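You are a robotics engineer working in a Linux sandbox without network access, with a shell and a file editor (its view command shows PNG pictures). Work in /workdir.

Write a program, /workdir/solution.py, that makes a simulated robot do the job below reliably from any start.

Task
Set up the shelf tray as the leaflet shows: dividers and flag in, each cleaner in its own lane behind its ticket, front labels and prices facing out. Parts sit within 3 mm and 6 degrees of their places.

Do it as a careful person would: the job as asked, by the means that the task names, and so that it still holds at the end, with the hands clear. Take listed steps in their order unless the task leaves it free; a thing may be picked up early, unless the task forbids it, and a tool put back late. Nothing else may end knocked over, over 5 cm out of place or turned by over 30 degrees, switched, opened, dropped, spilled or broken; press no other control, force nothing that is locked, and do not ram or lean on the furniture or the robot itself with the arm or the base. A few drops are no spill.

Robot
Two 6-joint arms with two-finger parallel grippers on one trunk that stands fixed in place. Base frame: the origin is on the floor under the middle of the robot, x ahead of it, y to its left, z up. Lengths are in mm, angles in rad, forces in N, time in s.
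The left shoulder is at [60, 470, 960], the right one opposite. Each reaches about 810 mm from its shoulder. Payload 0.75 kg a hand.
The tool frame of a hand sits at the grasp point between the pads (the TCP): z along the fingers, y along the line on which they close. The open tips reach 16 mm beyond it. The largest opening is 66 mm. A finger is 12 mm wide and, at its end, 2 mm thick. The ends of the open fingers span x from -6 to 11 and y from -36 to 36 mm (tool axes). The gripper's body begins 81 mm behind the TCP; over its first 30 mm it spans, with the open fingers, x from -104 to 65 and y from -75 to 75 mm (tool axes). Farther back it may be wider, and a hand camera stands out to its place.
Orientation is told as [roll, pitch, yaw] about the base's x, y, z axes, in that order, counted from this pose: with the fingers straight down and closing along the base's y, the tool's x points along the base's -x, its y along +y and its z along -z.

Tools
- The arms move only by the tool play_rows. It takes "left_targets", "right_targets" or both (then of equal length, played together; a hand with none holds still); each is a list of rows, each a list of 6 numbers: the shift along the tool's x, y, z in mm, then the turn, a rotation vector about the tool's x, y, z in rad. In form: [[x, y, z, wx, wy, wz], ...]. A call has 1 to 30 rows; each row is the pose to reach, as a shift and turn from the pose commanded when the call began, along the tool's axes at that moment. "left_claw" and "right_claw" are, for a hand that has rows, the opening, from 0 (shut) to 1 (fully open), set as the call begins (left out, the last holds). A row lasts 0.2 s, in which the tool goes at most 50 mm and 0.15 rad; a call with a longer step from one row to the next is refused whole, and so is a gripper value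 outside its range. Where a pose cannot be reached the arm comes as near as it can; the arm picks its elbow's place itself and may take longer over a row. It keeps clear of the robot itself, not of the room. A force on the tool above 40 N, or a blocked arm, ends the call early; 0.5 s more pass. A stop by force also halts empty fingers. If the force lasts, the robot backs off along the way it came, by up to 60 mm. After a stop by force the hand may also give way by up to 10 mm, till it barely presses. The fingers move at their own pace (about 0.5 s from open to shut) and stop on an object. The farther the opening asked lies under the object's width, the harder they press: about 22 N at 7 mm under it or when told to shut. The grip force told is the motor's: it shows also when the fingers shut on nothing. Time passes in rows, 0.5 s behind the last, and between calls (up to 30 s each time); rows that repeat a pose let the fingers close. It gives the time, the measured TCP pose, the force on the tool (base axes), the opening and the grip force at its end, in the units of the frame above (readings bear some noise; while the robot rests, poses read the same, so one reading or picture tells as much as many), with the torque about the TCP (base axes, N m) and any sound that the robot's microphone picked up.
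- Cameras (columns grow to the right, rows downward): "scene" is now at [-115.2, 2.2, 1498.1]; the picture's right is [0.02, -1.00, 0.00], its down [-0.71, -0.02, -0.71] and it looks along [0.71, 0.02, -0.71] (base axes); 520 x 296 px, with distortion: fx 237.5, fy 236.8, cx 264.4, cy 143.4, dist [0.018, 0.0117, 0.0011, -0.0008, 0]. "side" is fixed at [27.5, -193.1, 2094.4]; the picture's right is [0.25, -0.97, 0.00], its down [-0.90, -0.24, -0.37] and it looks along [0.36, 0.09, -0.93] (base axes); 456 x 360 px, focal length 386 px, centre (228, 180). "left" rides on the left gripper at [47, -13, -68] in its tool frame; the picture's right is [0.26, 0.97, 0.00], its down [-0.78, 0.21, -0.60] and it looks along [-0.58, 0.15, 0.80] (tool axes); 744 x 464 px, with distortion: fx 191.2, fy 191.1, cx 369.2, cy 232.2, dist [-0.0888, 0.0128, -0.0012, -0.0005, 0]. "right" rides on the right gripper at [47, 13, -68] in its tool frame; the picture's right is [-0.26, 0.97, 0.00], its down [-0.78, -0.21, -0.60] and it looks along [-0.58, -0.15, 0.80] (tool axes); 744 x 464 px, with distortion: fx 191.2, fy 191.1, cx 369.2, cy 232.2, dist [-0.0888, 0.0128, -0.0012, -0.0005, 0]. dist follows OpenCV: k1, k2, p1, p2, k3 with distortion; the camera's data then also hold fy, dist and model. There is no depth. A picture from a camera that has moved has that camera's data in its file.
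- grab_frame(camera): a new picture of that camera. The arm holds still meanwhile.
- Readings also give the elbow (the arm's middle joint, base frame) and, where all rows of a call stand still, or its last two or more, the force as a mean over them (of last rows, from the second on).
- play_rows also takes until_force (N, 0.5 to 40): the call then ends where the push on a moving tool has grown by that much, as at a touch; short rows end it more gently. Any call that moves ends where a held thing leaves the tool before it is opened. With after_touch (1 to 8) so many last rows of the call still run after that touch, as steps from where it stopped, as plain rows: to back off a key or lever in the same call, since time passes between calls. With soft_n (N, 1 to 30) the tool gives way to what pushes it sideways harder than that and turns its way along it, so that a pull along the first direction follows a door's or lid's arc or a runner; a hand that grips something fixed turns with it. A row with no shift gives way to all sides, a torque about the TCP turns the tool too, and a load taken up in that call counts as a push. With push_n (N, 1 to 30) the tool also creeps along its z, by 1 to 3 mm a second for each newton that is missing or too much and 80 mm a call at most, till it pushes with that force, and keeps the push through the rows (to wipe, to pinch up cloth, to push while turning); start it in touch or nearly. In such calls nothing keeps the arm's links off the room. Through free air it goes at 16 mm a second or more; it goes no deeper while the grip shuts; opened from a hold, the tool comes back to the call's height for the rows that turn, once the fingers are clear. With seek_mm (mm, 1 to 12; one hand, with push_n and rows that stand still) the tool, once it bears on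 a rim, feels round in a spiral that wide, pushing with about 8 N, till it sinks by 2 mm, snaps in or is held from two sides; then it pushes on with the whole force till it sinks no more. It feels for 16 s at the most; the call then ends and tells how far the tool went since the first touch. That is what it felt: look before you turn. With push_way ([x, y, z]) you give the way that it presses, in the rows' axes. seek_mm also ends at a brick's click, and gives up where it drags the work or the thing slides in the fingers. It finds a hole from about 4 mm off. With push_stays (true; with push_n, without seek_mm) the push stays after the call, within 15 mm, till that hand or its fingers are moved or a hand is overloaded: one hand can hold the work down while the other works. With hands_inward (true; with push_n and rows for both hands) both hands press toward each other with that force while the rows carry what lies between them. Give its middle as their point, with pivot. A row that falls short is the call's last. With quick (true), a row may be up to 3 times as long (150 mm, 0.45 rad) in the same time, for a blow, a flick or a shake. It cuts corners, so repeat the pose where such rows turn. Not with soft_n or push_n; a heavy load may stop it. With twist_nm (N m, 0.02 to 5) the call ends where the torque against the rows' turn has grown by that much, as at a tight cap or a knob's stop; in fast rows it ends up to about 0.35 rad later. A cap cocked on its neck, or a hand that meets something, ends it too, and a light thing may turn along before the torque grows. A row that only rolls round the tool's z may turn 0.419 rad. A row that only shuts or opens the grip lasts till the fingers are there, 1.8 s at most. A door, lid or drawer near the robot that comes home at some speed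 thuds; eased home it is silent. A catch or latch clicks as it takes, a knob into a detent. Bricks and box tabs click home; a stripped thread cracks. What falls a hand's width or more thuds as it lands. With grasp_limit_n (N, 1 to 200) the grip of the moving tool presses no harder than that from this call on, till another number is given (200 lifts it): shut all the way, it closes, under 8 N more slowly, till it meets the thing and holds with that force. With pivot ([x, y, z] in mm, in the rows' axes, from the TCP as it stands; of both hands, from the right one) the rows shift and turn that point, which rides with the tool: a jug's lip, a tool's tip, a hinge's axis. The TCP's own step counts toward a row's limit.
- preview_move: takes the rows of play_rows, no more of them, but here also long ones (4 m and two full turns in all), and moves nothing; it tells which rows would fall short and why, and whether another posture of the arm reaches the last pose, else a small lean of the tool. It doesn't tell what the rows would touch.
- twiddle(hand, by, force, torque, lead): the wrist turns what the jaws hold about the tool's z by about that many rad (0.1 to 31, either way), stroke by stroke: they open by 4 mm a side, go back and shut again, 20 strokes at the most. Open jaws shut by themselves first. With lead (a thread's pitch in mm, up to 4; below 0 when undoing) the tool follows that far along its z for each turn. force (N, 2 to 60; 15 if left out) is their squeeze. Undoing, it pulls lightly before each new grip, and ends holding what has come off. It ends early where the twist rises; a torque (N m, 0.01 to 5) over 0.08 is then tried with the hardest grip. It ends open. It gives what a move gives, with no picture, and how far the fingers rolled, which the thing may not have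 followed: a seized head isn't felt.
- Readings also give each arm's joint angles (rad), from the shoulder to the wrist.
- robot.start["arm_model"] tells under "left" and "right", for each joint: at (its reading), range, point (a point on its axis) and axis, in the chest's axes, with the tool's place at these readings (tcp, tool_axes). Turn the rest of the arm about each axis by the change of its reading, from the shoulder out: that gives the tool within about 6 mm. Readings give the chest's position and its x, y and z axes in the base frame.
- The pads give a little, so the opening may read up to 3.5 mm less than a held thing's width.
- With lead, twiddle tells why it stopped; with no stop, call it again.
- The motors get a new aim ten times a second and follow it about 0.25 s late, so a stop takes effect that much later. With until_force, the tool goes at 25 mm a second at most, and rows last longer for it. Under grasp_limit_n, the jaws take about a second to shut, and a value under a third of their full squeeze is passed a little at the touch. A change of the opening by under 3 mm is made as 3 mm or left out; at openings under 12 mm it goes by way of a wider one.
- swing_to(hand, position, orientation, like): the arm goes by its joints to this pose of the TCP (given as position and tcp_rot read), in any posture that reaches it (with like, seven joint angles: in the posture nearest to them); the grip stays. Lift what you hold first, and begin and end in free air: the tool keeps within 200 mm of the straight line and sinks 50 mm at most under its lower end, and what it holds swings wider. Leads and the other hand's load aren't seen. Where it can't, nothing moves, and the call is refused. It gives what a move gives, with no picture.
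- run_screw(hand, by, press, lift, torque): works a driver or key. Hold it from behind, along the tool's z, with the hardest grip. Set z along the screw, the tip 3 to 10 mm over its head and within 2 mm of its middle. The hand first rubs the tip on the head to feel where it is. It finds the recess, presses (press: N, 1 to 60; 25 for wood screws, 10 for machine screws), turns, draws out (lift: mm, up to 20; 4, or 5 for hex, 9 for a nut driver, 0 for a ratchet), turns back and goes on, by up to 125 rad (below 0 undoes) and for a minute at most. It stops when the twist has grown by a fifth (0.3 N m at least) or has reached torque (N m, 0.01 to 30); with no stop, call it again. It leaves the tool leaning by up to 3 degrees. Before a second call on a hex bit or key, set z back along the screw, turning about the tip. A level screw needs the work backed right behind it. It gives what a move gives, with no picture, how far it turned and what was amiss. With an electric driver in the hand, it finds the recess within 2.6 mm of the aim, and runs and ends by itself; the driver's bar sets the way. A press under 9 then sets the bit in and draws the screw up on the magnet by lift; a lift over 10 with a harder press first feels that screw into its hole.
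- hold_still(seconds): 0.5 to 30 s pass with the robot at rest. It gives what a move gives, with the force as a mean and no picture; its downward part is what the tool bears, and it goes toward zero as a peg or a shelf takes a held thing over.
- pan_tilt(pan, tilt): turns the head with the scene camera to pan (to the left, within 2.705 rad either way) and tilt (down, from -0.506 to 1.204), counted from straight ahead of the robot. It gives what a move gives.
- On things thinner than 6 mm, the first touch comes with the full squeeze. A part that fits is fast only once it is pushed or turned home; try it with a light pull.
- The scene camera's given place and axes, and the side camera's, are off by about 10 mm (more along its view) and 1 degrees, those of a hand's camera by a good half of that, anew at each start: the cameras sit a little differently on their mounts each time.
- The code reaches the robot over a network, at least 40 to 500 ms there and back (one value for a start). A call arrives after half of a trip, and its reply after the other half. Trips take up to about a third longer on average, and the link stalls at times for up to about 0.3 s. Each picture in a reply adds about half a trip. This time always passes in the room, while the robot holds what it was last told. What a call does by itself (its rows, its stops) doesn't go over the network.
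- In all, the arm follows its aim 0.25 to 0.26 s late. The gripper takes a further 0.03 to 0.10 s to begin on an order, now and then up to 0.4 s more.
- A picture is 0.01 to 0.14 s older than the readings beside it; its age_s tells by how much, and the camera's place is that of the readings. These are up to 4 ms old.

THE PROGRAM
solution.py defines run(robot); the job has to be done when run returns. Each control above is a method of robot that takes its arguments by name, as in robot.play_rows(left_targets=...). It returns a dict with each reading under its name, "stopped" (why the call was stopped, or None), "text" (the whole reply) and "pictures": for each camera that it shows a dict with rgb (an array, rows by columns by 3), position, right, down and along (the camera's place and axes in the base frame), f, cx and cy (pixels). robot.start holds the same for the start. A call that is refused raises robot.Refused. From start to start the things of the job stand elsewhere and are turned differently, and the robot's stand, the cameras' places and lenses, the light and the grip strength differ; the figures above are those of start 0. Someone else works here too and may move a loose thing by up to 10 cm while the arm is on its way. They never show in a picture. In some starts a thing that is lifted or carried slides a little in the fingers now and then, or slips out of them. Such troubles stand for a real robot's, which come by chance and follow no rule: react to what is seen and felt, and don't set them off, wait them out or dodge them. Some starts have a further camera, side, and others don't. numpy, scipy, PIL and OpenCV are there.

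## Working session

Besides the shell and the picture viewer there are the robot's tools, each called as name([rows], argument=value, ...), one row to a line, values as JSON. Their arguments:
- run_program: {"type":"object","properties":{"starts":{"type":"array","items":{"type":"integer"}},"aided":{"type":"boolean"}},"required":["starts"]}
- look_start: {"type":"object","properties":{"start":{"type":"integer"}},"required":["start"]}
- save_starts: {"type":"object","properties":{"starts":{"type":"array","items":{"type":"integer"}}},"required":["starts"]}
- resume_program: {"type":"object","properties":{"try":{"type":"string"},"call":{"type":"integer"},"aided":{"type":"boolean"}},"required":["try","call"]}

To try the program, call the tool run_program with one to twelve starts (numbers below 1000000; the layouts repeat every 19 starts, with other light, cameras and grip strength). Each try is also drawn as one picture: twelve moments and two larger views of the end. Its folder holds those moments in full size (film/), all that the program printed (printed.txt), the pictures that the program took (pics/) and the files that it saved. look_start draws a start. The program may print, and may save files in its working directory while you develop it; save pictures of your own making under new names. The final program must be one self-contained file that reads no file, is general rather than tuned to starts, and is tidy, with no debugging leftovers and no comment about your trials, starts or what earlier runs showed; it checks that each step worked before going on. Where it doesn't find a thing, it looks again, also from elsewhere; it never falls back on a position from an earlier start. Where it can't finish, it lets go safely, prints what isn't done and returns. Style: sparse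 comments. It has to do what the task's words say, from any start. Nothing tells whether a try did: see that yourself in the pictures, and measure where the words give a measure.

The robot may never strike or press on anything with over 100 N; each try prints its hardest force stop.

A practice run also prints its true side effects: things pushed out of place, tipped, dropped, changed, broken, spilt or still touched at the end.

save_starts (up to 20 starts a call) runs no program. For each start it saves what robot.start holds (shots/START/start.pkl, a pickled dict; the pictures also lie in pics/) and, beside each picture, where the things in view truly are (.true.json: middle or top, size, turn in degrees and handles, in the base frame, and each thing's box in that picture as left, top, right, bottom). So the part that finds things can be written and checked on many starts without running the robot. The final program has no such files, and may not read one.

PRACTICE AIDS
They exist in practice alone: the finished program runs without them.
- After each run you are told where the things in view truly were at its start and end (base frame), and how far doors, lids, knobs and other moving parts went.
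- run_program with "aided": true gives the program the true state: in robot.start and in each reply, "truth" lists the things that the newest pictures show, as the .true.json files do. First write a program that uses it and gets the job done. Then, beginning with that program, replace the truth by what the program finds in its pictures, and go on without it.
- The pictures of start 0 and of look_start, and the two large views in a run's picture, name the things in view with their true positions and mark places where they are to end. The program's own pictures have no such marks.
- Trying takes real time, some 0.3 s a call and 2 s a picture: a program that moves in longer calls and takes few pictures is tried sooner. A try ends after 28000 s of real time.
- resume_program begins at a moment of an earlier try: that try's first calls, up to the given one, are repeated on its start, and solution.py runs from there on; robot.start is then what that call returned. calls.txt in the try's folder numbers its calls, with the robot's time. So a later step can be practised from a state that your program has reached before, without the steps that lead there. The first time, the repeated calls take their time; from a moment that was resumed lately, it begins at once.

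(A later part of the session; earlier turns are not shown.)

```bash
cd /workdir; cat src/a_*.py src/b_*.py src/c_*.py
```

```text
"""Sets up the shelf tray: dividers, tickets, flag, then the back and the front row of cleaners.

All poses live in one Kalman filter, together with the errors of the arms and camera mounts. Pictures feed it
through edge fits of solid models; the free hand watches while the other one sets a thing down.
"""
import collections
import contextlib
import itertools

import cv2
import numpy as np
from scipy.ndimage import gaussian_filter, gaussian_filter1d, maximum_filter1d, minimum_filter1d
from scipy.spatial import ConvexHull

rad = np.radians
UP = np.array([0., 0., 1.])
RNG = np.random.default_rng(1)


# ---------------------------------------------------------------- geometry

def rot(v):
    return cv2.Rodrigues(np.asarray(v, float))[0]


def rotvec(R):
    w = np.array([R[2, 1] - R[1, 2], R[0, 2] - R[2, 0], R[1, 0] - R[0, 1]]) / 2
    s, c = np.linalg.norm(w), (np.trace(R) - 1) / 2
    if s < 1e-6:
        return w if c > 0 else cv2.Rodrigues(np.ascontiguousarray(R))[0].ravel()
    return w * np.arctan2(s, c) / s


def turn(axis, angle):
    i, j = (axis + 1) % 3, (axis + 2) % 3
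    R = np.zeros(np.shape(angle) + (3, 3))
    R[..., axis, axis] = 1
    R[..., i, i] = R[..., j, j] = np.cos(angle)
    R[..., j, i] = np.sin(angle)
    R[..., i, j] = -np.sin(angle)
    return R


def frame(p=(0, 0, 0), R=np.eye(3)):
    T = np.zeros(np.broadcast_shapes(np.shape(p)[:-1], R.shape[:-2]) + (4, 4))
    T[..., :3, :3], T[..., :3, 3], T[..., 3, 3] = R, p, 1
    return T


def inv(T):
    return np.linalg.inv(T)


def put(T, P):
    P = np.asarray(P, float)
    return P @ np.swapaxes(T[..., :3, :3], -1, -2) + (T[..., :3, 3] if P.ndim == 1 else T[..., None, :3, 3])


def shifted(T, d):
    return frame(T[..., :3, 3] + d, T[..., :3, :3])


def step(x):
    return frame(x[:3], rot(x[3:]))


def unstep(T):
    return np.r_[T[:3, 3], rotvec(T[:3, :3])]


def adjoint(T):
    R = T[:3, :3]
    return np.block([[R, np.cross(T[:3, 3], R.T).T], [np.zeros((3, 3)), R]])


def norm(v):
    return np.linalg.norm(v, axis=-1)


def unit(v):
    return v / np.maximum(norm(v), 1e-12)[..., None]


def wrap(a):
    return (a + np.pi) % (2 * np.pi) - np.pi


def heading(T):
    return np.arctan2(T[1, 0] - T[0, 1], T[0, 0] + T[1, 1])


def lean(T):
    return np.arccos(np.clip(T[2, 2], -1, 1))


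def upright(x, y, z, yaw=0.):
    return frame((x, y, z), turn(2, yaw))


def spread(mm, deg):
    return np.r_[np.broadcast_to(mm, 3), rad(np.broadcast_to(deg, 3))]


# ---------------------------------------------------------------- arm kinematics

SHOULDER = {'left': np.array([60., 470, 960]), 'right': np.array([60., -470, 960])}
AXES = (2, 1, 1, 2, 1, 2)
LINKS = np.array([[0, 0, 0], [59.55, 0, 300], [0, 0, 300], [0, 0, 0], [0, 0, 0], [0, 0, 199.8]])
Q_LOW, Q_HIGH = np.array([-2.6, -1.5, .40, -2.7, -1.75, -2.95]), np.array([2.6, 1.15, 2.8, 2.7, 2.12, 2.95])
DOWN = np.diag([-1., 1, -1])


def chain(side, q):
    """Frames at the six joints, then the tool."""
    T, out = frame(SHOULDER[side]), []
    for k, (axis, link) in enumerate(zip(AXES, LINKS)):
        T = T @ frame(R=turn(axis, q[..., k]))
        out.append(T)
        T = T @ frame(link)
    return out + [T]


def joints(side, T, bow):
    """Joint angles for tool poses, with the wrist bent down (bow 1) or up (bow -1); NaN beyond reach."""
    w = T[..., :3, 3] - T[..., :3, 2] * LINKS[5, 2] - SHOULDER[side]
    upper, fore, crank = norm(LINKS[1]), LINKS[2, 2], np.arctan2(LINKS[1, 0], LINKS[1, 2])
    c = (norm(w) ** 2 - upper ** 2 - fore ** 2) / (2 * upper * fore)
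    bend = np.arccos(np.where(np.abs(c) <= 1, c, np.nan))
    yaw = np.arctan2(w[..., 1], w[..., 0])
    rise = np.arctan2(norm(w[..., :2]), w[..., 2]) - np.arctan2(fore * np.sin(bend), upper + fore * np.cos(bend))
    M = turn(1, -rise - bend) @ turn(2, -yaw) @ T[..., :3, :3]
    return np.stack([yaw, rise - crank, bend + crank, np.arctan2(bow * M[..., 1, 2], bow * M[..., 0, 2]),
                     bow * np.arccos(np.clip(M[..., 2, 2], -1, 1)), np.arctan2(bow * M[..., 2, 1], -bow * M[..., 2, 0])], -1)


def slack(q, straight=.2):
    """Distance to the nearest joint limit or to a nearly straight wrist; negative beyond."""
    return np.nan_to_num(np.minimum(np.minimum(q - Q_LOW, Q_HIGH - q).min(-1), np.abs(q[..., 4]) - straight), nan=-1)


def attitude(azimuth, tilt, roll=0.):
    return turn(2, azimuth) @ turn(1, -tilt) @ DOWN @ turn(2, roll)


# ---------------------------------------------------------------- solids

class Shape:
    """Union of convex pieces, each given as (corner points, colour)."""

    def __init__(self, pieces):
        self.hulls = [np.asarray(p, float) for p, _ in pieces]
        self.corners = np.vstack(self.hulls)
        self.colours = np.array([c for _, c in pieces], float)
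        self.low, self.high = self.corners.min(0), self.corners.max(0)
        self.middle, self.radius = (self.low + self.high) / 2, norm(self.high - self.low) / 2
        self.pieces, ends, faces, owner, first = [], [], [], [], 0
        for n, (points, _) in enumerate(pieces):
            hull = ConvexHull(points)
            E = hull.equations
            i, k = np.nonzero(hull.neighbors > np.arange(len(E))[:, None])
            j = hull.neighbors[i, k]
            bent = (E[i, :3] * E[j, :3]).sum(1) < 1 - 1e-7
            i, j, k = i[bent], j[bent], k[bent]
            ends.append(first + np.c_[hull.simplices[i, (k + 1) % 3], hull.simplices[i, (k + 2) % 3]])
            faces.append(np.stack([E[i], E[j]], 1))
            owner.append(np.full(len(i), n))
            self.pieces.append((np.unique(E.round(5), axis=0), hull.min_bound, hull.max_bound))
            first += len(points)
        self.ends, self.faces, self.owner = np.vstack(ends), np.vstack(faces), np.concatenate(owner)

    def outline(self, eye):
        """Edges on the outline of a piece as seen from eye, with their outward directions."""
        front = self.faces[..., :3] @ eye + self.faces[..., 3] > 0
        k = np.flatnonzero(front[:, 0] != front[:, 1])
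        A, B = self.corners[self.ends[k, 0]], self.corners[self.ends[k, 1]]
        out = unit(np.cross(A - eye, B - A))
        return k, A, B, out * np.sign((out * self.faces[k, :, :3].sum(1)).sum(1))[:, None]

    def cast(self, eye, rays):
        """Distance to the first hit of each ray, and the piece that it hits."""
        depth, hit = np.full(len(rays), np.inf), np.full(len(rays), -1)
        slope = 1 / np.where(np.abs(rays) < 1e-9, 1e-9, rays)

        def through(low, high, i):
            a, b = (low - eye) * slope[i], (high - eye) * slope[i]
            return i[np.maximum(a, b).min(1) > np.maximum(np.minimum(a, b).max(1), 0)]

        near = through(self.low, self.high, np.arange(len(rays)))
        for n, (planes, low, high) in enumerate(self.pieces if len(near) else ()):
            i = through(low, high, near)
            if len(i):
                along = rays[i] @ planes[:, :3].T
                t = -(planes[:, :3] @ eye + planes[:, 3]) / np.where(along == 0, 1e-12, along)
                enter = np.where(along < 0, t, 0).max(1)
                ok = (enter < np.where(along >= 0, t, np.inf).min(1)) & (enter < depth[i])
                depth[i[ok]], hit[i[ok]] = enter[ok], n
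        return depth, hit

    def distance(self, P, most):
        """Lower bound on the distance of each point, capped at most."""
        d = np.full(len(P), float(most))
        near = np.flatnonzero(((P > self.low - most) & (P < self.high + most)).all(1))
        Q = P[near]
        for planes, low, high in self.pieces if len(near) else ():
            boxed = norm(np.maximum(np.maximum(low - Q, Q - high), 0))
            i = np.flatnonzero(boxed < most)
            inside = (Q[i] @ planes[:, :3].T + planes[:, 3]).max(1)
            d[near[i]] = np.minimum(d[near[i]], np.where(boxed[i] > 0, np.maximum(inside, boxed[i]), inside))
        return d

    def skin(self, pitch):
        """Points spread over the surface."""
        found = []
        for V in self.hulls:
            for a, b, c in V[ConvexHull(V).simplices]:
                m = int(max(norm(a - b), norm(b - c), norm(c - a)) / pitch * 2) + 1
                s, t = np.triu_indices(m + 1)
                found.append(a + np.outer(s, b - a) / m + np.outer(m - t, c - a) / m)
        P = np.vstack(found)
        P = P[np.argsort(-norm(P - self.middle))]
        return P[np.unique(np.floor(P / pitch), axis=0, return_index=True)[1]]


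def box(x, y, z, colour):
    return np.array(list(itertools.product(x, y, z)), float), colour


def ring(z, depth, width, y, power, n=32):
    a = np.arange(n) * 2 * np.pi / n
    c, s = np.cos(a), np.sin(a)
    r = (np.abs(c) ** power + np.abs(s) ** power) ** (-1 / power)
    return np.c_[depth * r * c, y + width * r * s, np.full(n, z)]


def loft(rows, colour):
    rings = [ring(*row) for row in rows]
    return [(np.vstack(pair), colour) for pair in zip(rings, rings[1:])]


def surface(rows, angle, z):
    """Points of a loft at some bearings and heights."""
    depth, width, y, power = (np.interp(z, [row[0] for row in rows], [row[k] for row in rows]) for k in (1, 2, 3, 4))
    c, s = np.cos(angle), np.sin(angle)
    r = (np.abs(c) ** power + np.abs(s) ** power) ** (-1 / power)
    return np.stack(np.broadcast_arrays(depth * r * c, y + width * r * s, z), -1)


def sticker(rows, side, y, z, colour):
    """A label on the front (side -1) or the back (side 1) of a loft."""
    Y, Z = (a.ravel() for a in np.meshgrid(np.linspace(*y, 7), z))
    depth, width, mid, power = (np.interp(Z, [row[0] for row in rows], [row[k] for row in rows]) for k in (1, 2, 3, 4))
    X = max(row[1] for row in rows if row[0] > z[0] - 12) * (1 - np.abs((Y - mid) / width) ** power) ** (1 / power)
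    return np.c_[side * (X + .3), Y, Z], colour


# ---------------------------------------------------------------- the things (x ahead, y left, origin under the middle)

TABLE_Z = 876.
TABLE, GREY, PALE, SLATE, SHADE = (65, 72, 82), (120, 125, 128), (185, 188, 190), (80, 90, 102), (30, 33, 38)
WHITE, BLACK, CARD, TAN, UNSEEN = (145, 147, 146), (36, 36, 38), (135, 100, 70), (142, 126, 100), (np.nan,) * 3
SLOTS, LANES = (79.2, 7.2, -95.), (121.3, 43.2, -43.7, -129.)
POCKET_X, SOCKET_X, FLOOR_Z, FRONT_Z, BACK_Z, SOCKET_Z = -80.6, 82., 12., 28., 40., 47.7
DIVIDER_SEATS, TICKET_SEATS = [(-50, y) for y in (-118, -158, -198)], [(x, y) for x in (-60, -105) for y in (10, -61)]


def tray_pieces():
    pieces = [box((-90.6, 90.6), (-167.1, 167.1), (3.5, FLOOR_Z), GREY),
              box((-74, -61.8), (-161.6, 161.6), (FLOOR_Z, FRONT_Z + .3), SLATE),
              box((62.6, 74.2), (-161.6, 161.6), (FLOOR_Z, BACK_Z), SLATE),
              box((SOCKET_X - 5.8, SOCKET_X + 5.8), (-9.4, 9.4), (FLOOR_Z, SOCKET_Z), SLATE),
              box((SOCKET_X - 3, SOCKET_X + 2.2), (-6.6, 6.6), (40, SOCKET_Z + .1), SHADE)]
    for s in (-1, 1):
        pieces += [box((-74.3, 74.3), (161.6 * s, 165.4 * s), (FLOOR_Z, 56.8), GREY),
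                   box((-74.3, 74.3), (161.6 * s, 165.4 * s), (56.8, 57), PALE)]
    for y in LANES:
        pieces += [box((-85.5, -74), (y - 32.9, y + 32.9), (FLOOR_Z, FRONT_Z - .4), SLATE),
                   box((POCKET_X - 2.7, POCKET_X + 2.5), (y - 30.5, y + 30.5), (20, FRONT_Z - .3), SHADE)]
    for y in SLOTS:
        pieces += [box((-71.5, -61.7), (y - 2.7, y + 2.7), (FLOOR_Z, FRONT_Z + .4), SHADE),
                   box((62.5, 70.5), (y - 2.7, y + 2.7), (FLOOR_Z, BACK_Z + .1), SHADE)]
    return pieces


def holder_pieces():
    return ([box((-123.6, 25), (-218, 46.4), (0, 8), BLACK), box((-5, 5), (-9.5, 9.5), (8, 41), BLACK)]
            + [box((x - 73.3, x + 73.3), (y - 4.2, y + 4.2), (8, 25.5), BLACK) for x, y in DIVIDER_SEATS]
            + [box((x - 4.2, x + 4.2), (y - 33, y + 33), (8, 24.5), BLACK) for x, y in TICKET_SEATS])


def carton_pieces():
    return ([box((-89.7, 89.7), (-174.7, 174.7), (0, 4), (85, 62, 45))]
            + [box((s * 89.7, s * 87), (-174.7, 174.7), (0, 36), CARD) for s in (-1, 1)]
            + [box((-89.7, 89.7), (s * 174.7, s * 172), (0, 36), CARD) for s in (-1, 1)])


def divider_pieces():
    rims = [((-71, 71), (64.8, 65)), ((-71, -70.8), (0, 64.8)), ((70.8, 71), (0, 64.8))]
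    return [box((-70.8, 70.8), (-2, 2), (0, 64.8), WHITE)] + [box(x, (-2, 2), z, PALE) for x, z in rims]


def ticket_pieces(colour):
    return [box((-2, 2), (-30, 30), (0, 50), colour), box((-2.2, -2), (-27.2, 27.2), (20.7, 45.4), (170, 170, 165))]


def flag_pieces():
    return [box((-3, 3), (-6.3, 6.3), (0, 179), (175, 177, 176)), box((-2, 2), (-44, 44), (179, 235), (190, 40, 35))]


def spout(ends):
    """A cone between two rings, each given as height, y, radius and its tilt toward -y."""
    return np.vstack([ring(0, r, r, 0, 2, 16) @ turn(0, rad(tilt)).T + (0, y, z) for z, y, r, tilt in ends]), TAN


def bottle_pieces(kind):
    rows, (low, high, wide, narrow, y) = kind['rows'], kind['cap']
    body, cap, label = kind['colours']
    pieces = loft(rows, body) + loft([(low, wide, wide, y, 2), (high, narrow, narrow, y, 2)], cap)
    return pieces + [sticker(rows, side, *place, label) for side, place in zip((-1, 1), kind['labels'])] + kind['more']


# rows: height, half depth, half width, y of the middle, squareness; cap: from, to, radii, y; places: back, front
CLEANERS = {
    'toilet cleaner': dict(
        rows=[(0, 13.3, 27.4, 0, 3.3), (5, 18.1, 31.1, 0, 3.2), (40, 18.2, 32.8, -.1, 3.7), (86.3, 16.3, 32.8, 1.2, 3.5),
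              (94.6, 16.8, 29.7, 4.4, 3), (115.5, 14.3, 18.2, 16.7, 2.5), (128.1, 12.1, 11.9, 17.8, 2.1)],
        cap=(128.8, 139.4, 12.4, 11.6, 16.5), labels=[((-15.2, 27.8), (11.9, 94)), ((-14.9, 27.4), (12.5, 91))],
        colours=[(28, 55, 59), TAN, (76, 102, 80)], places=(21, -34),
        more=[spout([(139.4, 16.5, 9.8, 0), (147.1, 11.5, 6.9, 35)]), spout([(147.1, 11.5, 4.4, 35), (156, 5.3, 3.4, 35)])]),
    'bathroom cleaner': dict(
        rows=[(0, 12, 22.7, 0, 3.4), (5, 16.3, 27, 0, 3.2), (20, 16.6, 26.8, 0, 2.9), (68.7, 16.3, 24.3, 0, 3),
              (120.1, 16.5, 26.5, 0, 3.4), (140.7, 16.5, 27.1, 0, 2.9), (148.1, 15.2, 21.5, 0, 2.4), (153.5, 11.6, 11.6, 0, 2)],
        cap=(154.2, 178.8, 13.2, 11.7, 0), labels=[((-19.1, 19.3), (29.9, 119.2)), ((-18.4, 19.4), (31.1, 117.2))],
        colours=[(185, 125, 18), (78, 50, 42), (145, 162, 80)], places=(20.5, -34.5), more=[]),
    'floor cleaner': dict(
        rows=[(0, 14.8, 32.6, 0, 4.2), (6, 20.1, 37.9, 0, 4), (20, 21.5, 43, -.2, 4.1), (139.2, 21.2, 42.8, -.1, 4.3),
              (153.5, 19.8, 36.4, 2.7, 3.5), (161.3, 16.8, 26.1, 4.3, 2.4), (165.6, 12, 12.6, 3.7, 2.1)],
        cap=(166.4, 185.9, 11.8, 11, 3.7), labels=[((-12.2, 36), (22.7, 124.1)), ((-11.7, 35.2), (25.1, 122.2))],
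        colours=[(155, 146, 188), (70, 105, 38), (165, 162, 135)], places=(24, -33), more=[]),
    'bleach': dict(
        rows=[(z, r, r, 0, 2) for z, r in ((0, 18.9), (3, 23.4), (9, 25.7), (69.9, 26.1), (74, 25.3), (80.4, 22.3), (84.2, 21.1),
                                           (99.6, 25.7), (116.5, 24.6), (125.3, 20.7), (132.2, 15.4), (137.2, 9.7))],
        cap=(137.9, 151.9, 11, 10.5, 0), labels=[], colours=[(125, 168, 145), (38, 38, 42), None], places=(30.5, -30),
        more=loft([(z, 26.3, 26.3, 0, 2) for z in (18.2, 62.3)], (160, 157, 145)))}
# Label artwork: half of the bearings that it spans, heights, ground colour, marks (bearings, heights, colour)
PRINT = {
    'toilet cleaner': (60, (12, 92), (11, 40, 46), [
        (132, 206, 10, 93, (62, 85, 64)), (144, 198, 68, 87, (102, 107, 90)), (142, 198, 34, 50, (33, 53, 44)),
        (132, 206, 22, 33, (57, 46, 34)), (336, 406, 11, 91, (70, 87, 70)), (345, 397, 22, 40, (108, 107, 109))]),
    'bathroom cleaner': (33, (34, 116), (130, 137, 66), [
        (158, 203, 91, 112, (188, 164, 85)), (145, 214, 67, 82, (102, 102, 51)), (152, 208, 41, 48, (110, 112, 56)),
        (338, 384, 109, 114, (109, 109, 58)), (330, 392, 43, 62, (159, 157, 151)), (328, 392, 33, 41, (110, 111, 54))]),
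    'floor cleaner': (50, (26, 122), (148, 138, 160), [
        (136, 196, 24, 124, (155, 148, 128)), (144, 188, 97, 119, (119, 107, 102)), (152, 180, 55, 80, (101, 115, 66)),
        (199, 221, 46, 118, (75, 70, 80)), (320, 344, 46, 118, (75, 70, 80)), (346, 404, 25, 122, (148, 141, 125))]),
    'bleach': (90, (19, 61), (148, 142, 132), [
        (0, 360, 20, 21.5, (70, 75, 62)), (0, 360, 57.5, 59, (70, 75, 62)), (136, 224, 44.5, 50.5, (80, 87, 72)),
        (151, 208, 32, 38, (120, 103, 76)), (165, 194, 24.5, 27.5, (100, 104, 90)), (274, 307, 24, 54, (126, 123, 112)),
        (318, 352, 36, 45, (98, 101, 91)), (368, 421, 27, 52, (152, 148, 152)), (372, 414, 33, 48, (88, 87, 90)),
        (72, 128, 24, 42, (129, 126, 116)), (75, 125, 48, 52, (96, 99, 87))])}
TICKETS = {'teal': (20, 85, 90), 'yellow': (215, 160, 25), 'purple': (135, 100, 195), 'green': (110, 185, 130)}


def finger_pieces(s):
    def section(z, x, y):
        return box(x, (y[0] * s, y[1] * s), (z,), None)[0]

    tip = [section(16, (-1.2, 8.2), (0, 2)), section(-27, (17.1,), (3.4, 19.8)), section(-47, (-23.7,), (6.1, 20))]
    root = [section(-25, (-12, 16.8), (5, 19)), section(-41, (-17, 22), (6.5, 32)),
            section(-53, (-24, 22), (6.5, 33)), section(-76, (-20, 22), (7, 28))]
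    return [(np.vstack(tip), BLACK), (np.vstack(root), UNSEEN)]


def hand_pieces(inset=0):
    return [box(*(np.add(span, (inset, -inset)) for span in spans), UNSEEN) for spans in (
        [(-30, 30), (-75, 75), (-111, -78)], [(-104, -20), (-25, 25), (-135, -81)], [(20, 65), (-30, 30), (-111, -81)],
        [(35, 60), (-26, 26), (-81, -60)], [(-32, 32), (-35, 35), (-200, -111)])]
```

```bash
cd /workdir; cat src/d_*.py src/e_*.py src/f_*.py
```

```text
# ---------------------------------------------------------------- filter

class Belief:
    """Joint covariance of the small errors of all nodes."""

    def __init__(self):
        self.P, self.nodes = np.zeros((0, 0)), []

    def add(self, node, sd):
        n = len(self.P)
        self.P = np.pad(self.P, (0, len(sd)))
        self.P[n:, n:] = np.diag(np.square(sd))
        self.nodes.append(node)
        return slice(n, len(self.P))

    def save(self):
        return [node.state for node in self.nodes]

    def load(self, states, change=None):
        for node, state in zip(self.nodes, states):
            node.state = state
            if change is not None:
                node.nudge(change[node.part])

    def snapshot(self):
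        return self.save(), self.P.copy()

    def restore(self, snapshot):
        self.load(snapshot[0])
        self.P = snapshot[1].copy()

    def absorb(self, J, H, b):
        """Takes in a measurement of J x with information H and gradient b."""
        G = self.P @ J.T @ inv(np.eye(len(J)) + H @ J @ self.P @ J.T)
        self.load(self.save(), G @ b)
        self.P = self.P - G @ H @ J @ self.P
        self.P = (self.P + self.P.T) / 2


class Node:
    """A frame with an uncertain pose on its parent."""

    def __init__(self, belief, parent, T, sd):
        self.belief, self.parent, self.state = belief, parent, T
        self.part = belief.add(self, sd) if belief else None

    def pose(self):
        return self.parent.pose() @ self.state if self.parent else self.state

    def jacobian(self):
        J = self.parent.jacobian() if self.parent else np.zeros((6, len(self.belief.P)))
        J[:, self.part] += adjoint(self.pose())
        return J

    def against(self, other):
        """Jacobian of this node's pose relative to another, in its own axes."""
        return adjoint(inv(self.pose())) @ (self.jacobian() - (other.jacobian() if other else 0))

    def doubt(self, other):
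        J = self.against(other)
        return J @ self.belief.P @ J.T

    def nudge(self, x):
        self.state = self.state @ step(x)

    def loosen(self, sd, axes=np.eye(4)):
        A = adjoint(axes) * sd
        self.belief.P[self.part, self.part] += A @ A.T

    def reset(self, parent, T, sd=0, axes=np.eye(4)):
        self.parent, self.state = parent, T
        self.belief.P[self.part] = self.belief.P[:, self.part] = 0
        self.loosen(sd, axes)

    def pass_to(self, parent):
        A = np.eye(len(self.belief.P))
        A[self.part] = self.against(parent)
        self.belief.P = A @ self.belief.P @ A.T
        self.state, self.parent = (inv(parent.pose()) if parent else np.eye(4)) @ self.pose(), parent

    def pin(self, T, sd, axes=np.eye(4)):
        """Takes in that the pose on the parent is T, to within sd."""
        H = np.diag(1 / np.square(sd))
        self.belief.absorb(adjoint(inv(axes)) @ self.against(self.parent), H, H @ unstep(inv(self.state @ axes) @ T @ axes))


class Body(Node):
    def __init__(self, belief, name, shape, parent=None, T=np.eye(4), sd=np.zeros(6)):
        super().__init__(belief, parent, T, sd)
        self.name, self.shape = name, shape

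    @property
    def need(self):
        """The share of its outline that has to show in a picture; less for things of little contrast."""
        return {'holder': .4, 'carton': .4, 'toilet cleaner': .4, 'flag': .35, 'teal ticket': .3}.get(self.name, .5)


# ---------------------------------------------------------------- pictures

OPPONENT = np.array([[.33, .34, .33], [.8, -.8, 0], [.4, .4, -.8]], np.float32).T
SWELL = .25
Match = collections.namedtuple('Match', 'quality step information middle blur')


def tone(rgb):
    """Log brightness and two chromaticities."""
    v = rgb @ OPPONENT
    level = v[..., :1] + 14
    return np.concatenate([np.log(level), v[..., 1:] / level], -1)


def apart(seen, wanted, light=.42):
    width = .075 + .22 * norm(wanted[..., 1:])
    return (seen - wanted) / np.stack(np.broadcast_arrays(light, width, width), -1)


def unlike(seen, wanted):
    """Distance from a wanted tone, with room for shade."""
    return norm(apart(seen, wanted, np.where(seen[..., 0] < wanted[..., 0], .55, .4)))


def told_pose(picture):
    U, _, V = np.linalg.svd(np.array([picture['right'], picture['down'], picture['along']], float).T)
    return frame(picture['position'], U @ V)


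class Shot:
    def __init__(self, picture, camera, things):
        rgb = cv2.GaussianBlur(np.asarray(picture['rgb'], np.float32), (0, 0), .6)
        few = rgb[::4, ::4].reshape(-1, 3)
        level = few.mean(1)
        pale = few[(level >= np.percentile(level, 70)) & (np.ptp(few, axis=1) < .3 * level) & (few.max(1) < 250)]
        self.rgb = rgb * (130 / np.median(pale if len(pale) > 200 else few + 1, 0)).astype(np.float32)
        self.camera, self.things, self.hands = camera, things, []
        self.f = np.array([picture['f'], picture.get('fy', picture['f'])], float)
        self.centre = np.array([picture['cx'], picture['cy']], float)
        self.dist = np.array(picture.get('dist', np.zeros(5)), float)
        self.size = np.array(rgb.shape[1::-1])

    @property
    def bodies(self):
        return self.hands + self.things

    def pixel(self, P, T=None):
        C = put(inv(self.camera.pose() if T is None else T), P)
        z = np.maximum(C[..., 2], 1e-3)
        x, y = np.clip(C[..., 0] / z, -5, 5), np.clip(C[..., 1] / z, -5, 5)
        r = x * x + y * y
        k1, k2, p1, p2, k3 = self.dist
        d = 1 + r * (k1 + r * (k2 + r * k3))
        uv = np.stack([x * d + 2 * p1 * x * y + p2 * (r + 2 * x * x), y * d + p1 * (r + 2 * y * y) + 2 * p2 * x * y], -1)
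        return np.where(((C[..., 2] > 5) & (r < 16))[..., None], uv * self.f + self.centre, -1e3)

    def inside(self, uv, margin=4):
        return ((uv > margin) & (uv < self.size - 1 - margin)).all(-1)

    def read(self, uv, image=None):
        uv = uv.astype(np.float32)
        return cv2.remap(self.rgb if image is None else image, uv[..., 0], uv[..., 1], cv2.INTER_LINEAR,
                         borderMode=cv2.BORDER_REPLICATE)

    def blind(self):
        """The pixels that the hands cover."""
        mask = np.zeros(self.size[::-1], np.uint8)
        for uv in (self.pixel(put(body.pose(), P)) for body in self.hands for P in body.shape.hulls):
            if (uv[:, 0] > -999).sum() > 2:
                cv2.fillConvexPoly(mask, cv2.convexHull(uv[uv[:, 0] > -999].astype(np.int32)), 1)
        return mask

    def cast(self, P):
        """What the rays through the points P meet first: depth, index of the body, colour."""
        eye = self.camera.pose()[:3, 3]
        rays = unit(P - eye)
        depth, hit, colour = np.full(len(P), np.inf), np.full(len(P), -1), np.tile(np.array(TABLE, float), (len(P), 1))
        for n, body in enumerate(self.bodies):
            T = body.pose()
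            t, piece = body.shape.cast(put(inv(T), eye), rays @ T[:3, :3])
            first = t < depth
            depth[first], hit[first], colour[first] = t[first], n, body.shape.colours[piece[first]]
        return depth, hit, colour


class Outline:
    """Points on the visible outlines of some bodies, with what is expected on either side."""

    def __init__(self, shot, bodies, pitch, most=500):
        eye, parts = shot.camera.pose()[:3, 3], []
        for body in bodies:
            T = body.pose()
            local = put(inv(T), eye)
            k, A, B, out = body.shape.outline(local)
            run = np.r_[0, np.cumsum(norm(unit(A - local) - unit(B - local)) * shot.f[0] / pitch)]
            at = np.arange(.5, run[-1])
            i = np.searchsorted(run, at) - 1
            t = ((at - run[i]) / (run[i + 1] - run[i]))[:, None]
            parts.append((put(T, A[i] + t * (B - A)[i]), out[i] @ T[:3, :3].T, body.shape.colours[body.shape.owner[k[i]]],
                          np.full(len(i), shot.bodies.index(body)), k[i], t))
        self.P, self.out, self.colour, self.body, self.edge, self.t = map(np.concatenate, zip(*parts))
        self.uv = shot.pixel(self.P)
        self.keep(shot.inside(self.uv) & np.isfinite(self.colour[:, 0]))
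        J = np.stack([shot.pixel(self.P + .01 * e) - self.uv for e in np.eye(3)], -1) * 100
        along = unit(np.einsum('nij,nj->ni', J, np.cross(self.P - eye, self.out)))
        self.normal = along[:, ::-1] * [-1, 1]
        self.normal *= np.sign(np.einsum('ni,nij,nj->n', self.normal, J, self.out))[:, None]
        self.gain = np.einsum('ni,nij->nj', self.normal, J)
        aside = self.out * (1.3 / np.maximum(norm(self.gain), .05))[:, None]
        depth, hit, colour = (a.reshape(3, len(aside), *a.shape[1:])
                              for a in shot.cast(np.vstack([self.P - aside, self.P + aside, self.P + 3 * aside])))
        same = (hit == self.body) & (colour == self.colour).all(2)
        front = depth < norm(self.P - eye) - 5 * norm(aside) - 1
        covered = front[1] | front[2] & (hit[2] != self.body) | np.isnan(colour[1, :, 0])
        self.contrast, self.open = apart(tone(np.nan_to_num(colour[1])), tone(self.colour)), hit[1] < 0
        self.keep(same[0] & ~same[1] & ~covered)
        self.keep(np.unique(np.linspace(0, len(self.P) - 1, min(most, len(self.P))).astype(int)))

    def keep(self, which):
        self.__dict__ = {name: value[which] for name, value in self.__dict__.items()}

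    def rows(self, T):
        """Outward shift of each point, in pixels, for a small step of the frame T."""
        g = self.gain @ T[:3, :3]
        return np.hstack([g, np.cross(put(inv(T), self.P), g)])

    def evidence(self, shot, reach):
        """Offsets across the outline; edge strength at each, and how well the colours there agree."""
        d = np.arange(-reach, reach + .25, .5)
        line = self.uv[:, None] + d[:, None] * self.normal[:, None]
        side = (self.normal[:, ::-1] * [-1.3, 1.3])[:, None]
        profile = (shot.read(line) + shot.read(line + side) + shot.read(line - side)) / 3
        strength = 2 * norm(gaussian_filter1d(profile @ OPPONENT, 1.3, axis=1, order=1))
        seen, wanted = np.pad(tone(profile), ((0, 0), (3, 3), (0, 0)), 'edge'), tone(self.colour)[:, None].astype(np.float32)
        D, E = unlike(seen, wanted), apart(seen, wanted)
        agree = (unit(E[:, 6:] - E[:, :-6]) * unit(self.contrast)[:, None]).sum(2)
        sure = np.clip(1.6 * norm(self.contrast) - .4, 0, 1)[:, None]
        gate = .6 * (1 - sure) + sure * np.clip(.2 + agree, 0, 1)
        gate = np.maximum(gate, self.open[:, None] * np.clip(.35 + .7 * (D[:, 6:] - D[:, :-6]), 0, 1))
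        return d, strength, np.exp(-D[:, :-6] ** 2 / 6) * gate

    def match(self, shot, width):
        """Offset of the likeliest edge near each point, and the trust in it."""
        d, G, gate = self.evidence(shot, 2 * width + 3)
        worth = np.tanh(G / 6) ** 2 * gate
        peak = (G[:, 1:-1] >= G[:, :-2]) & (G[:, 1:-1] > G[:, 2:])
        score = (worth * G ** .3 * np.exp(-.5 * (d / (1.5 * width + .5)) ** 2))[:, 1:-1] * peak
        i, k = np.arange(len(G)), score.argmax(1) + 1
        a, b, c = G[i, k - 1], G[i, k], G[i, k + 1]
        return d[k] + .5 * np.clip(.5 * (a - c) / np.minimum(a - 2 * b + c, -1e-6), -1, 1), worth[i, k] * peak[i, k - 1]


def sweep(d, S, J, tries=1200):
    """Cross-entropy search for the x, standard normal beforehand, that maximises the mean of S_i(J_i x)."""
    mean, L, best = np.zeros(J.shape[1]), np.eye(J.shape[1]), np.zeros(J.shape[1])
    rows = np.arange(len(S)) * S.shape[1]
    for _ in range(8):
        w = max(np.sqrt(((J @ L) ** 2).sum(1).mean()) / 2.5, 1.2)
        wide = gaussian_filter1d(maximum_filter1d(S, int(w) * 2 + 1, axis=1), w * .7, axis=1)
        wide[:, 0] = wide[:, -1] = wide.mean(1)
        X = mean + RNG.standard_normal((tries, len(mean))) @ L.T
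        X[0] = best
        k = np.clip(((X @ J.T).astype(np.float32) - d[0]) * 2 + .5, 0, len(d) - 1).astype(np.int32)
        top = X[np.argsort(.003 * (X ** 2).sum(1) - wide.ravel()[k + rows].mean(1))[:tries // 25]]
        best, mean, L = top[0], top.mean(0), np.linalg.cholesky(1.3 * np.cov(top.T) + .03 * L @ L.T)
        if w == 1.2:
            break
    return mean


def settle(shot, node, bodies, before, G, L):
    """One descent from the present belief; None if too little is in view."""
    x, scale, blurs = np.zeros(6), 1., []
    for stage in ('sweep', 'sweep', 1.5, 1., .7):
        node.belief.load(before, G @ x)
        if stage == 'sweep' and blurs and blurs[0] < 3:
            continue
        outline = Outline(shot, bodies, 3, 260 if stage == 'sweep' else 600)
        if len(outline.P) < 14:
            return None
        A, gain = outline.rows(node.pose()) @ L, norm(outline.gain)
        if stage == 'sweep':
            blurs.append(np.percentile(norm(A), 90) * scale)
            if blurs[-1] > 1.2:
                d, strength, gate = outline.evidence(shot, min(70, int(3 * blurs[-1]) + 4))
                x = x + scale * sweep(d, np.tanh(strength / 8) * gate, A * scale)
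            scale = min(.35, 4 / blurs[-1] * scale)
            continue
        r, trust = outline.match(shot, stage)
        A, e = np.c_[A, SWELL * np.hypot(1, gain)], np.zeros(7)  # the last unknown is a swelling of the whole outline
        for _ in range(3):
            w = trust / (1 + ((r - A @ e) / (.6 * stage)) ** 2) ** 2 / (.5 + (.35 * gain) ** 2)
            H = (A.T * w) @ A
            e = np.linalg.solve(H + np.eye(7), A.T @ (w * r) - np.r_[x, 0])
        x, r = x + e[:6], r - A @ e
    H = H[:6, :6] - np.outer(H[:6, 6], H[:6, 6]) / (H[6, 6] + 1)
    expected = np.clip(norm(outline.contrast) - .4, .15, 1)
    met = np.minimum(1, 1.6 * trust) * (np.abs(r) < 1 + .2 * gain)
    return Match((expected * met).sum() / (expected.sum() + 2) * (x @ x < 45), x, H,
                 put(inv(node.pose()), outline.P.mean(0)), blurs[0])


def fit(shot, node, bodies, need):
    """Fits the outlines of bodies by moving node. Returns how well they match; None if they are out of view.

    The filter takes the best of a few descents in, if the match is as good as needed.
    """
    belief, found = node.belief, []
    before, J = belief.save(), node.against(shot.camera)
    L = np.linalg.cholesky(J @ belief.P @ J.T + np.diag(spread(.01, .005) ** 2))
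    for _ in range(4):
        new = settle(shot, node, bodies, before, belief.P @ J.T @ inv(L).T, L)
        if new is None:
            break
        again = found and norm(new.step - best.step) < .5
        found.append(new)
        best = max(found, key=lambda match: match.quality - .003 * match.step @ match.step)
        if again or new.blur < 3 or best.quality > .8:
            break
    belief.load(before)
    if not found:
        return None
    if best.quality >= need:
        floor = inv(L) @ adjoint(frame(best.middle)) * spread(.25, .12)
        soften = inv(np.eye(6) + best.information @ floor @ floor.T)
        belief.absorb(inv(L) @ J, soften @ best.information, soften @ (best.information + np.eye(6)) @ best.step)
    return best.quality


# ---------------------------------------------------------------- search

def probes(root, bodies, toward, pitch):
    """Points of some bodies that face a direction, in the root's axes, and their colours."""
    poses = [inv(root.pose()) @ body.pose() for body in bodies]
    P = np.vstack([put(T, body.shape.corners) for T, body in zip(poses, bodies)])
    eye, across = P.mean(0) + 3000 * unit(toward), np.linalg.svd(toward[None])[2][1:]
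    flat = (P - P.mean(0)) @ across.T
    u, v = np.meshgrid(*(np.arange(a + pitch / 2, b, pitch) for a, b in zip(flat.min(0), flat.max(0))))
    rays = unit(P.mean(0) + np.c_[u.ravel(), v.ravel()] @ across - eye)
    depth, colour = np.full(len(rays), np.inf), np.full((len(rays), 3), np.nan)
    for T, body in zip(poses, bodies):
        t, piece = body.shape.cast(put(inv(T), eye), rays @ T[:3, :3])
        first = t < depth
        depth[first], colour[first] = t[first], body.shape.colours[piece[first]]
    seen = np.isfinite(colour[:, 0])
    return eye + rays[seen] * depth[seen, None], colour[seen]


def search(shots, groups, middle, reach, yaws, cell, count):
    """Upright poses at which groups of (points, colour, rival colour, weight) look more like colour than rival."""
    pad = int(max(norm(points[:, :2]).max() for points, *_ in groups) / cell) + 2
    nx, ny = (int(2 * r / cell) + 1 for r in reach)
    x, y = (m - r + cell * np.arange(-pad, n + pad) for m, r, n in zip(middle, reach, (nx, ny)))
    total, layers, masks = np.zeros((len(yaws), nx, ny), np.float32), {}, [shot.blind() for shot in shots]
    for points, colour, rival, weight in groups:
        wanted, votes = tone(np.array([colour, rival], np.float32)), {}
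        for point in points:
            level = round(point[2] / 6) * 6
            if level not in layers:
                P = np.stack(np.broadcast_arrays(x[:, None], y, middle[2] + level), -1).reshape(-1, 3)
                pixels = [shot.pixel(P).reshape(len(x), len(y), 2) for shot in shots]
                layers[level] = [(tone(shot.read(uv)), shot.inside(uv, 0) & (shot.read(uv, mask) == 0))
                                 for shot, uv, mask in zip(shots, pixels, masks)]
            if level not in votes:
                votes[level] = sum(free * (np.exp(-unlike(seen, wanted[0]) ** 2 / 2) - np.exp(-unlike(seen, wanted[1]) ** 2 / 2))
                                   for seen, free in layers[level]).astype(np.float32) * (weight / len(points) / len(shots))
            for layer, (i, j) in zip(total, pad + np.rint((turn(2, yaws) @ point)[:, :2] / cell).astype(int)):
                layer += votes[level][i:i + nx, j:j + ny]
    best, found = total.max(0), []
    for _ in range(count):
        i, j = np.unravel_index(best.argmax(), best.shape)
        found.append((best[i, j], upright(x[i + pad], y[j + pad], middle[2], yaws[total[:, i, j].argmax()])))
        best[np.hypot(x[pad:-pad, None] - x[i + pad], y[pad:-pad] - y[j + pad]) < 30] = -9
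    return found


def by_colour(points, colours, most=40):
    groups = []
    for colour in np.unique(colours, axis=0):
        P = points[(colours == colour).all(1)]
        groups.append((P[RNG.permutation(len(P))[:most]], colour, TABLE, np.sqrt(len(P))))
    return [(P, colour, rival, weight / sum(g[3] for g in groups)) for P, colour, rival, weight in groups]


def read_label(shot, bottle):
    """Evidence that a bottle is truly turned by 0, 2, 4 ... 358 degrees more than believed, from its print."""
    half, (low, high), ground, marks = PRINT[bottle.name]
    A, Z = np.meshgrid(np.arange(0, 360, 2.), np.arange(low, high, 1.5))
    wanted = np.tile(np.float32(ground), A.shape + (1,))
    for a, b, bottom, top, colour in marks:
        wanted[((A - a) % 360 <= b - a) & (Z >= bottom) & (Z < top)] = colour
    T, rows = bottle.pose(), CLEANERS[bottle.name]['rows']
    P, beside = (put(T, surface(rows, rad(A + d), Z).reshape(-1, 3)) for d in (0, 2))
    sight = shot.camera.pose()[:3, 3] - P
    face = (unit(np.cross(beside - P, T[:3, 2])) * unit(sight)).sum(1)
    seen = np.flatnonzero((face > .25) & shot.inside(shot.pixel(P)) & (np.abs((A.ravel() + 90) % 180 - 90) <= half))
    w = np.zeros(len(P))
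    if len(seen):
        seen = seen[shot.cast(P[seen])[0] > norm(sight[seen]) - 6]
        w[seen] = 1.5 * norm(beside - P)[seen] * face[seen] * (shot.f[0] / norm(sight[seen])) ** 2
    if w.sum() < 60:
        return np.zeros(180)
    blur = max(1., norm(sight[seen]).mean() / shot.f[0] * .6 / np.sqrt(face[seen].mean()))
    w = w.reshape(A.shape + (1,))

    def smooth(image, across, along):
        return gaussian_filter(image, (across, along, 0), mode=('nearest', 'wrap', 'nearest'))

    def detail(image):
        rest = (image - smooth(image * w, 10, 20) / cover) * (1, 1.5, 1.5) * np.sqrt(w)
        return rest.ravel() / np.sqrt((rest ** 2).sum() + 1e-4 * w.sum())

    cover, wanted = smooth(w, 10, 20) + 1e-9, tone(smooth(wanted, blur, 1.5 * blur))
    pictures = np.array([detail(tone(shot.read(shot.pixel(P + dz * T[:3, 2]).reshape(A.shape + (2,))))) for dz in range(-4, 5)])
    match = np.zeros(180)
    for k in range(180) if half == 90 else (0, 90):
        match[k] = (pictures @ detail(np.roll(wanted, k, 1))).max()
    return -min(w.sum() / 25, 30) * np.log(1 - np.clip(match, 0, .9) ** 2)


def lead(evidence):
    """By how much the best turn beats all that differ much from it."""
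    return evidence.max() - np.roll(evidence, -evidence.argmax())[12:-11].max()
```

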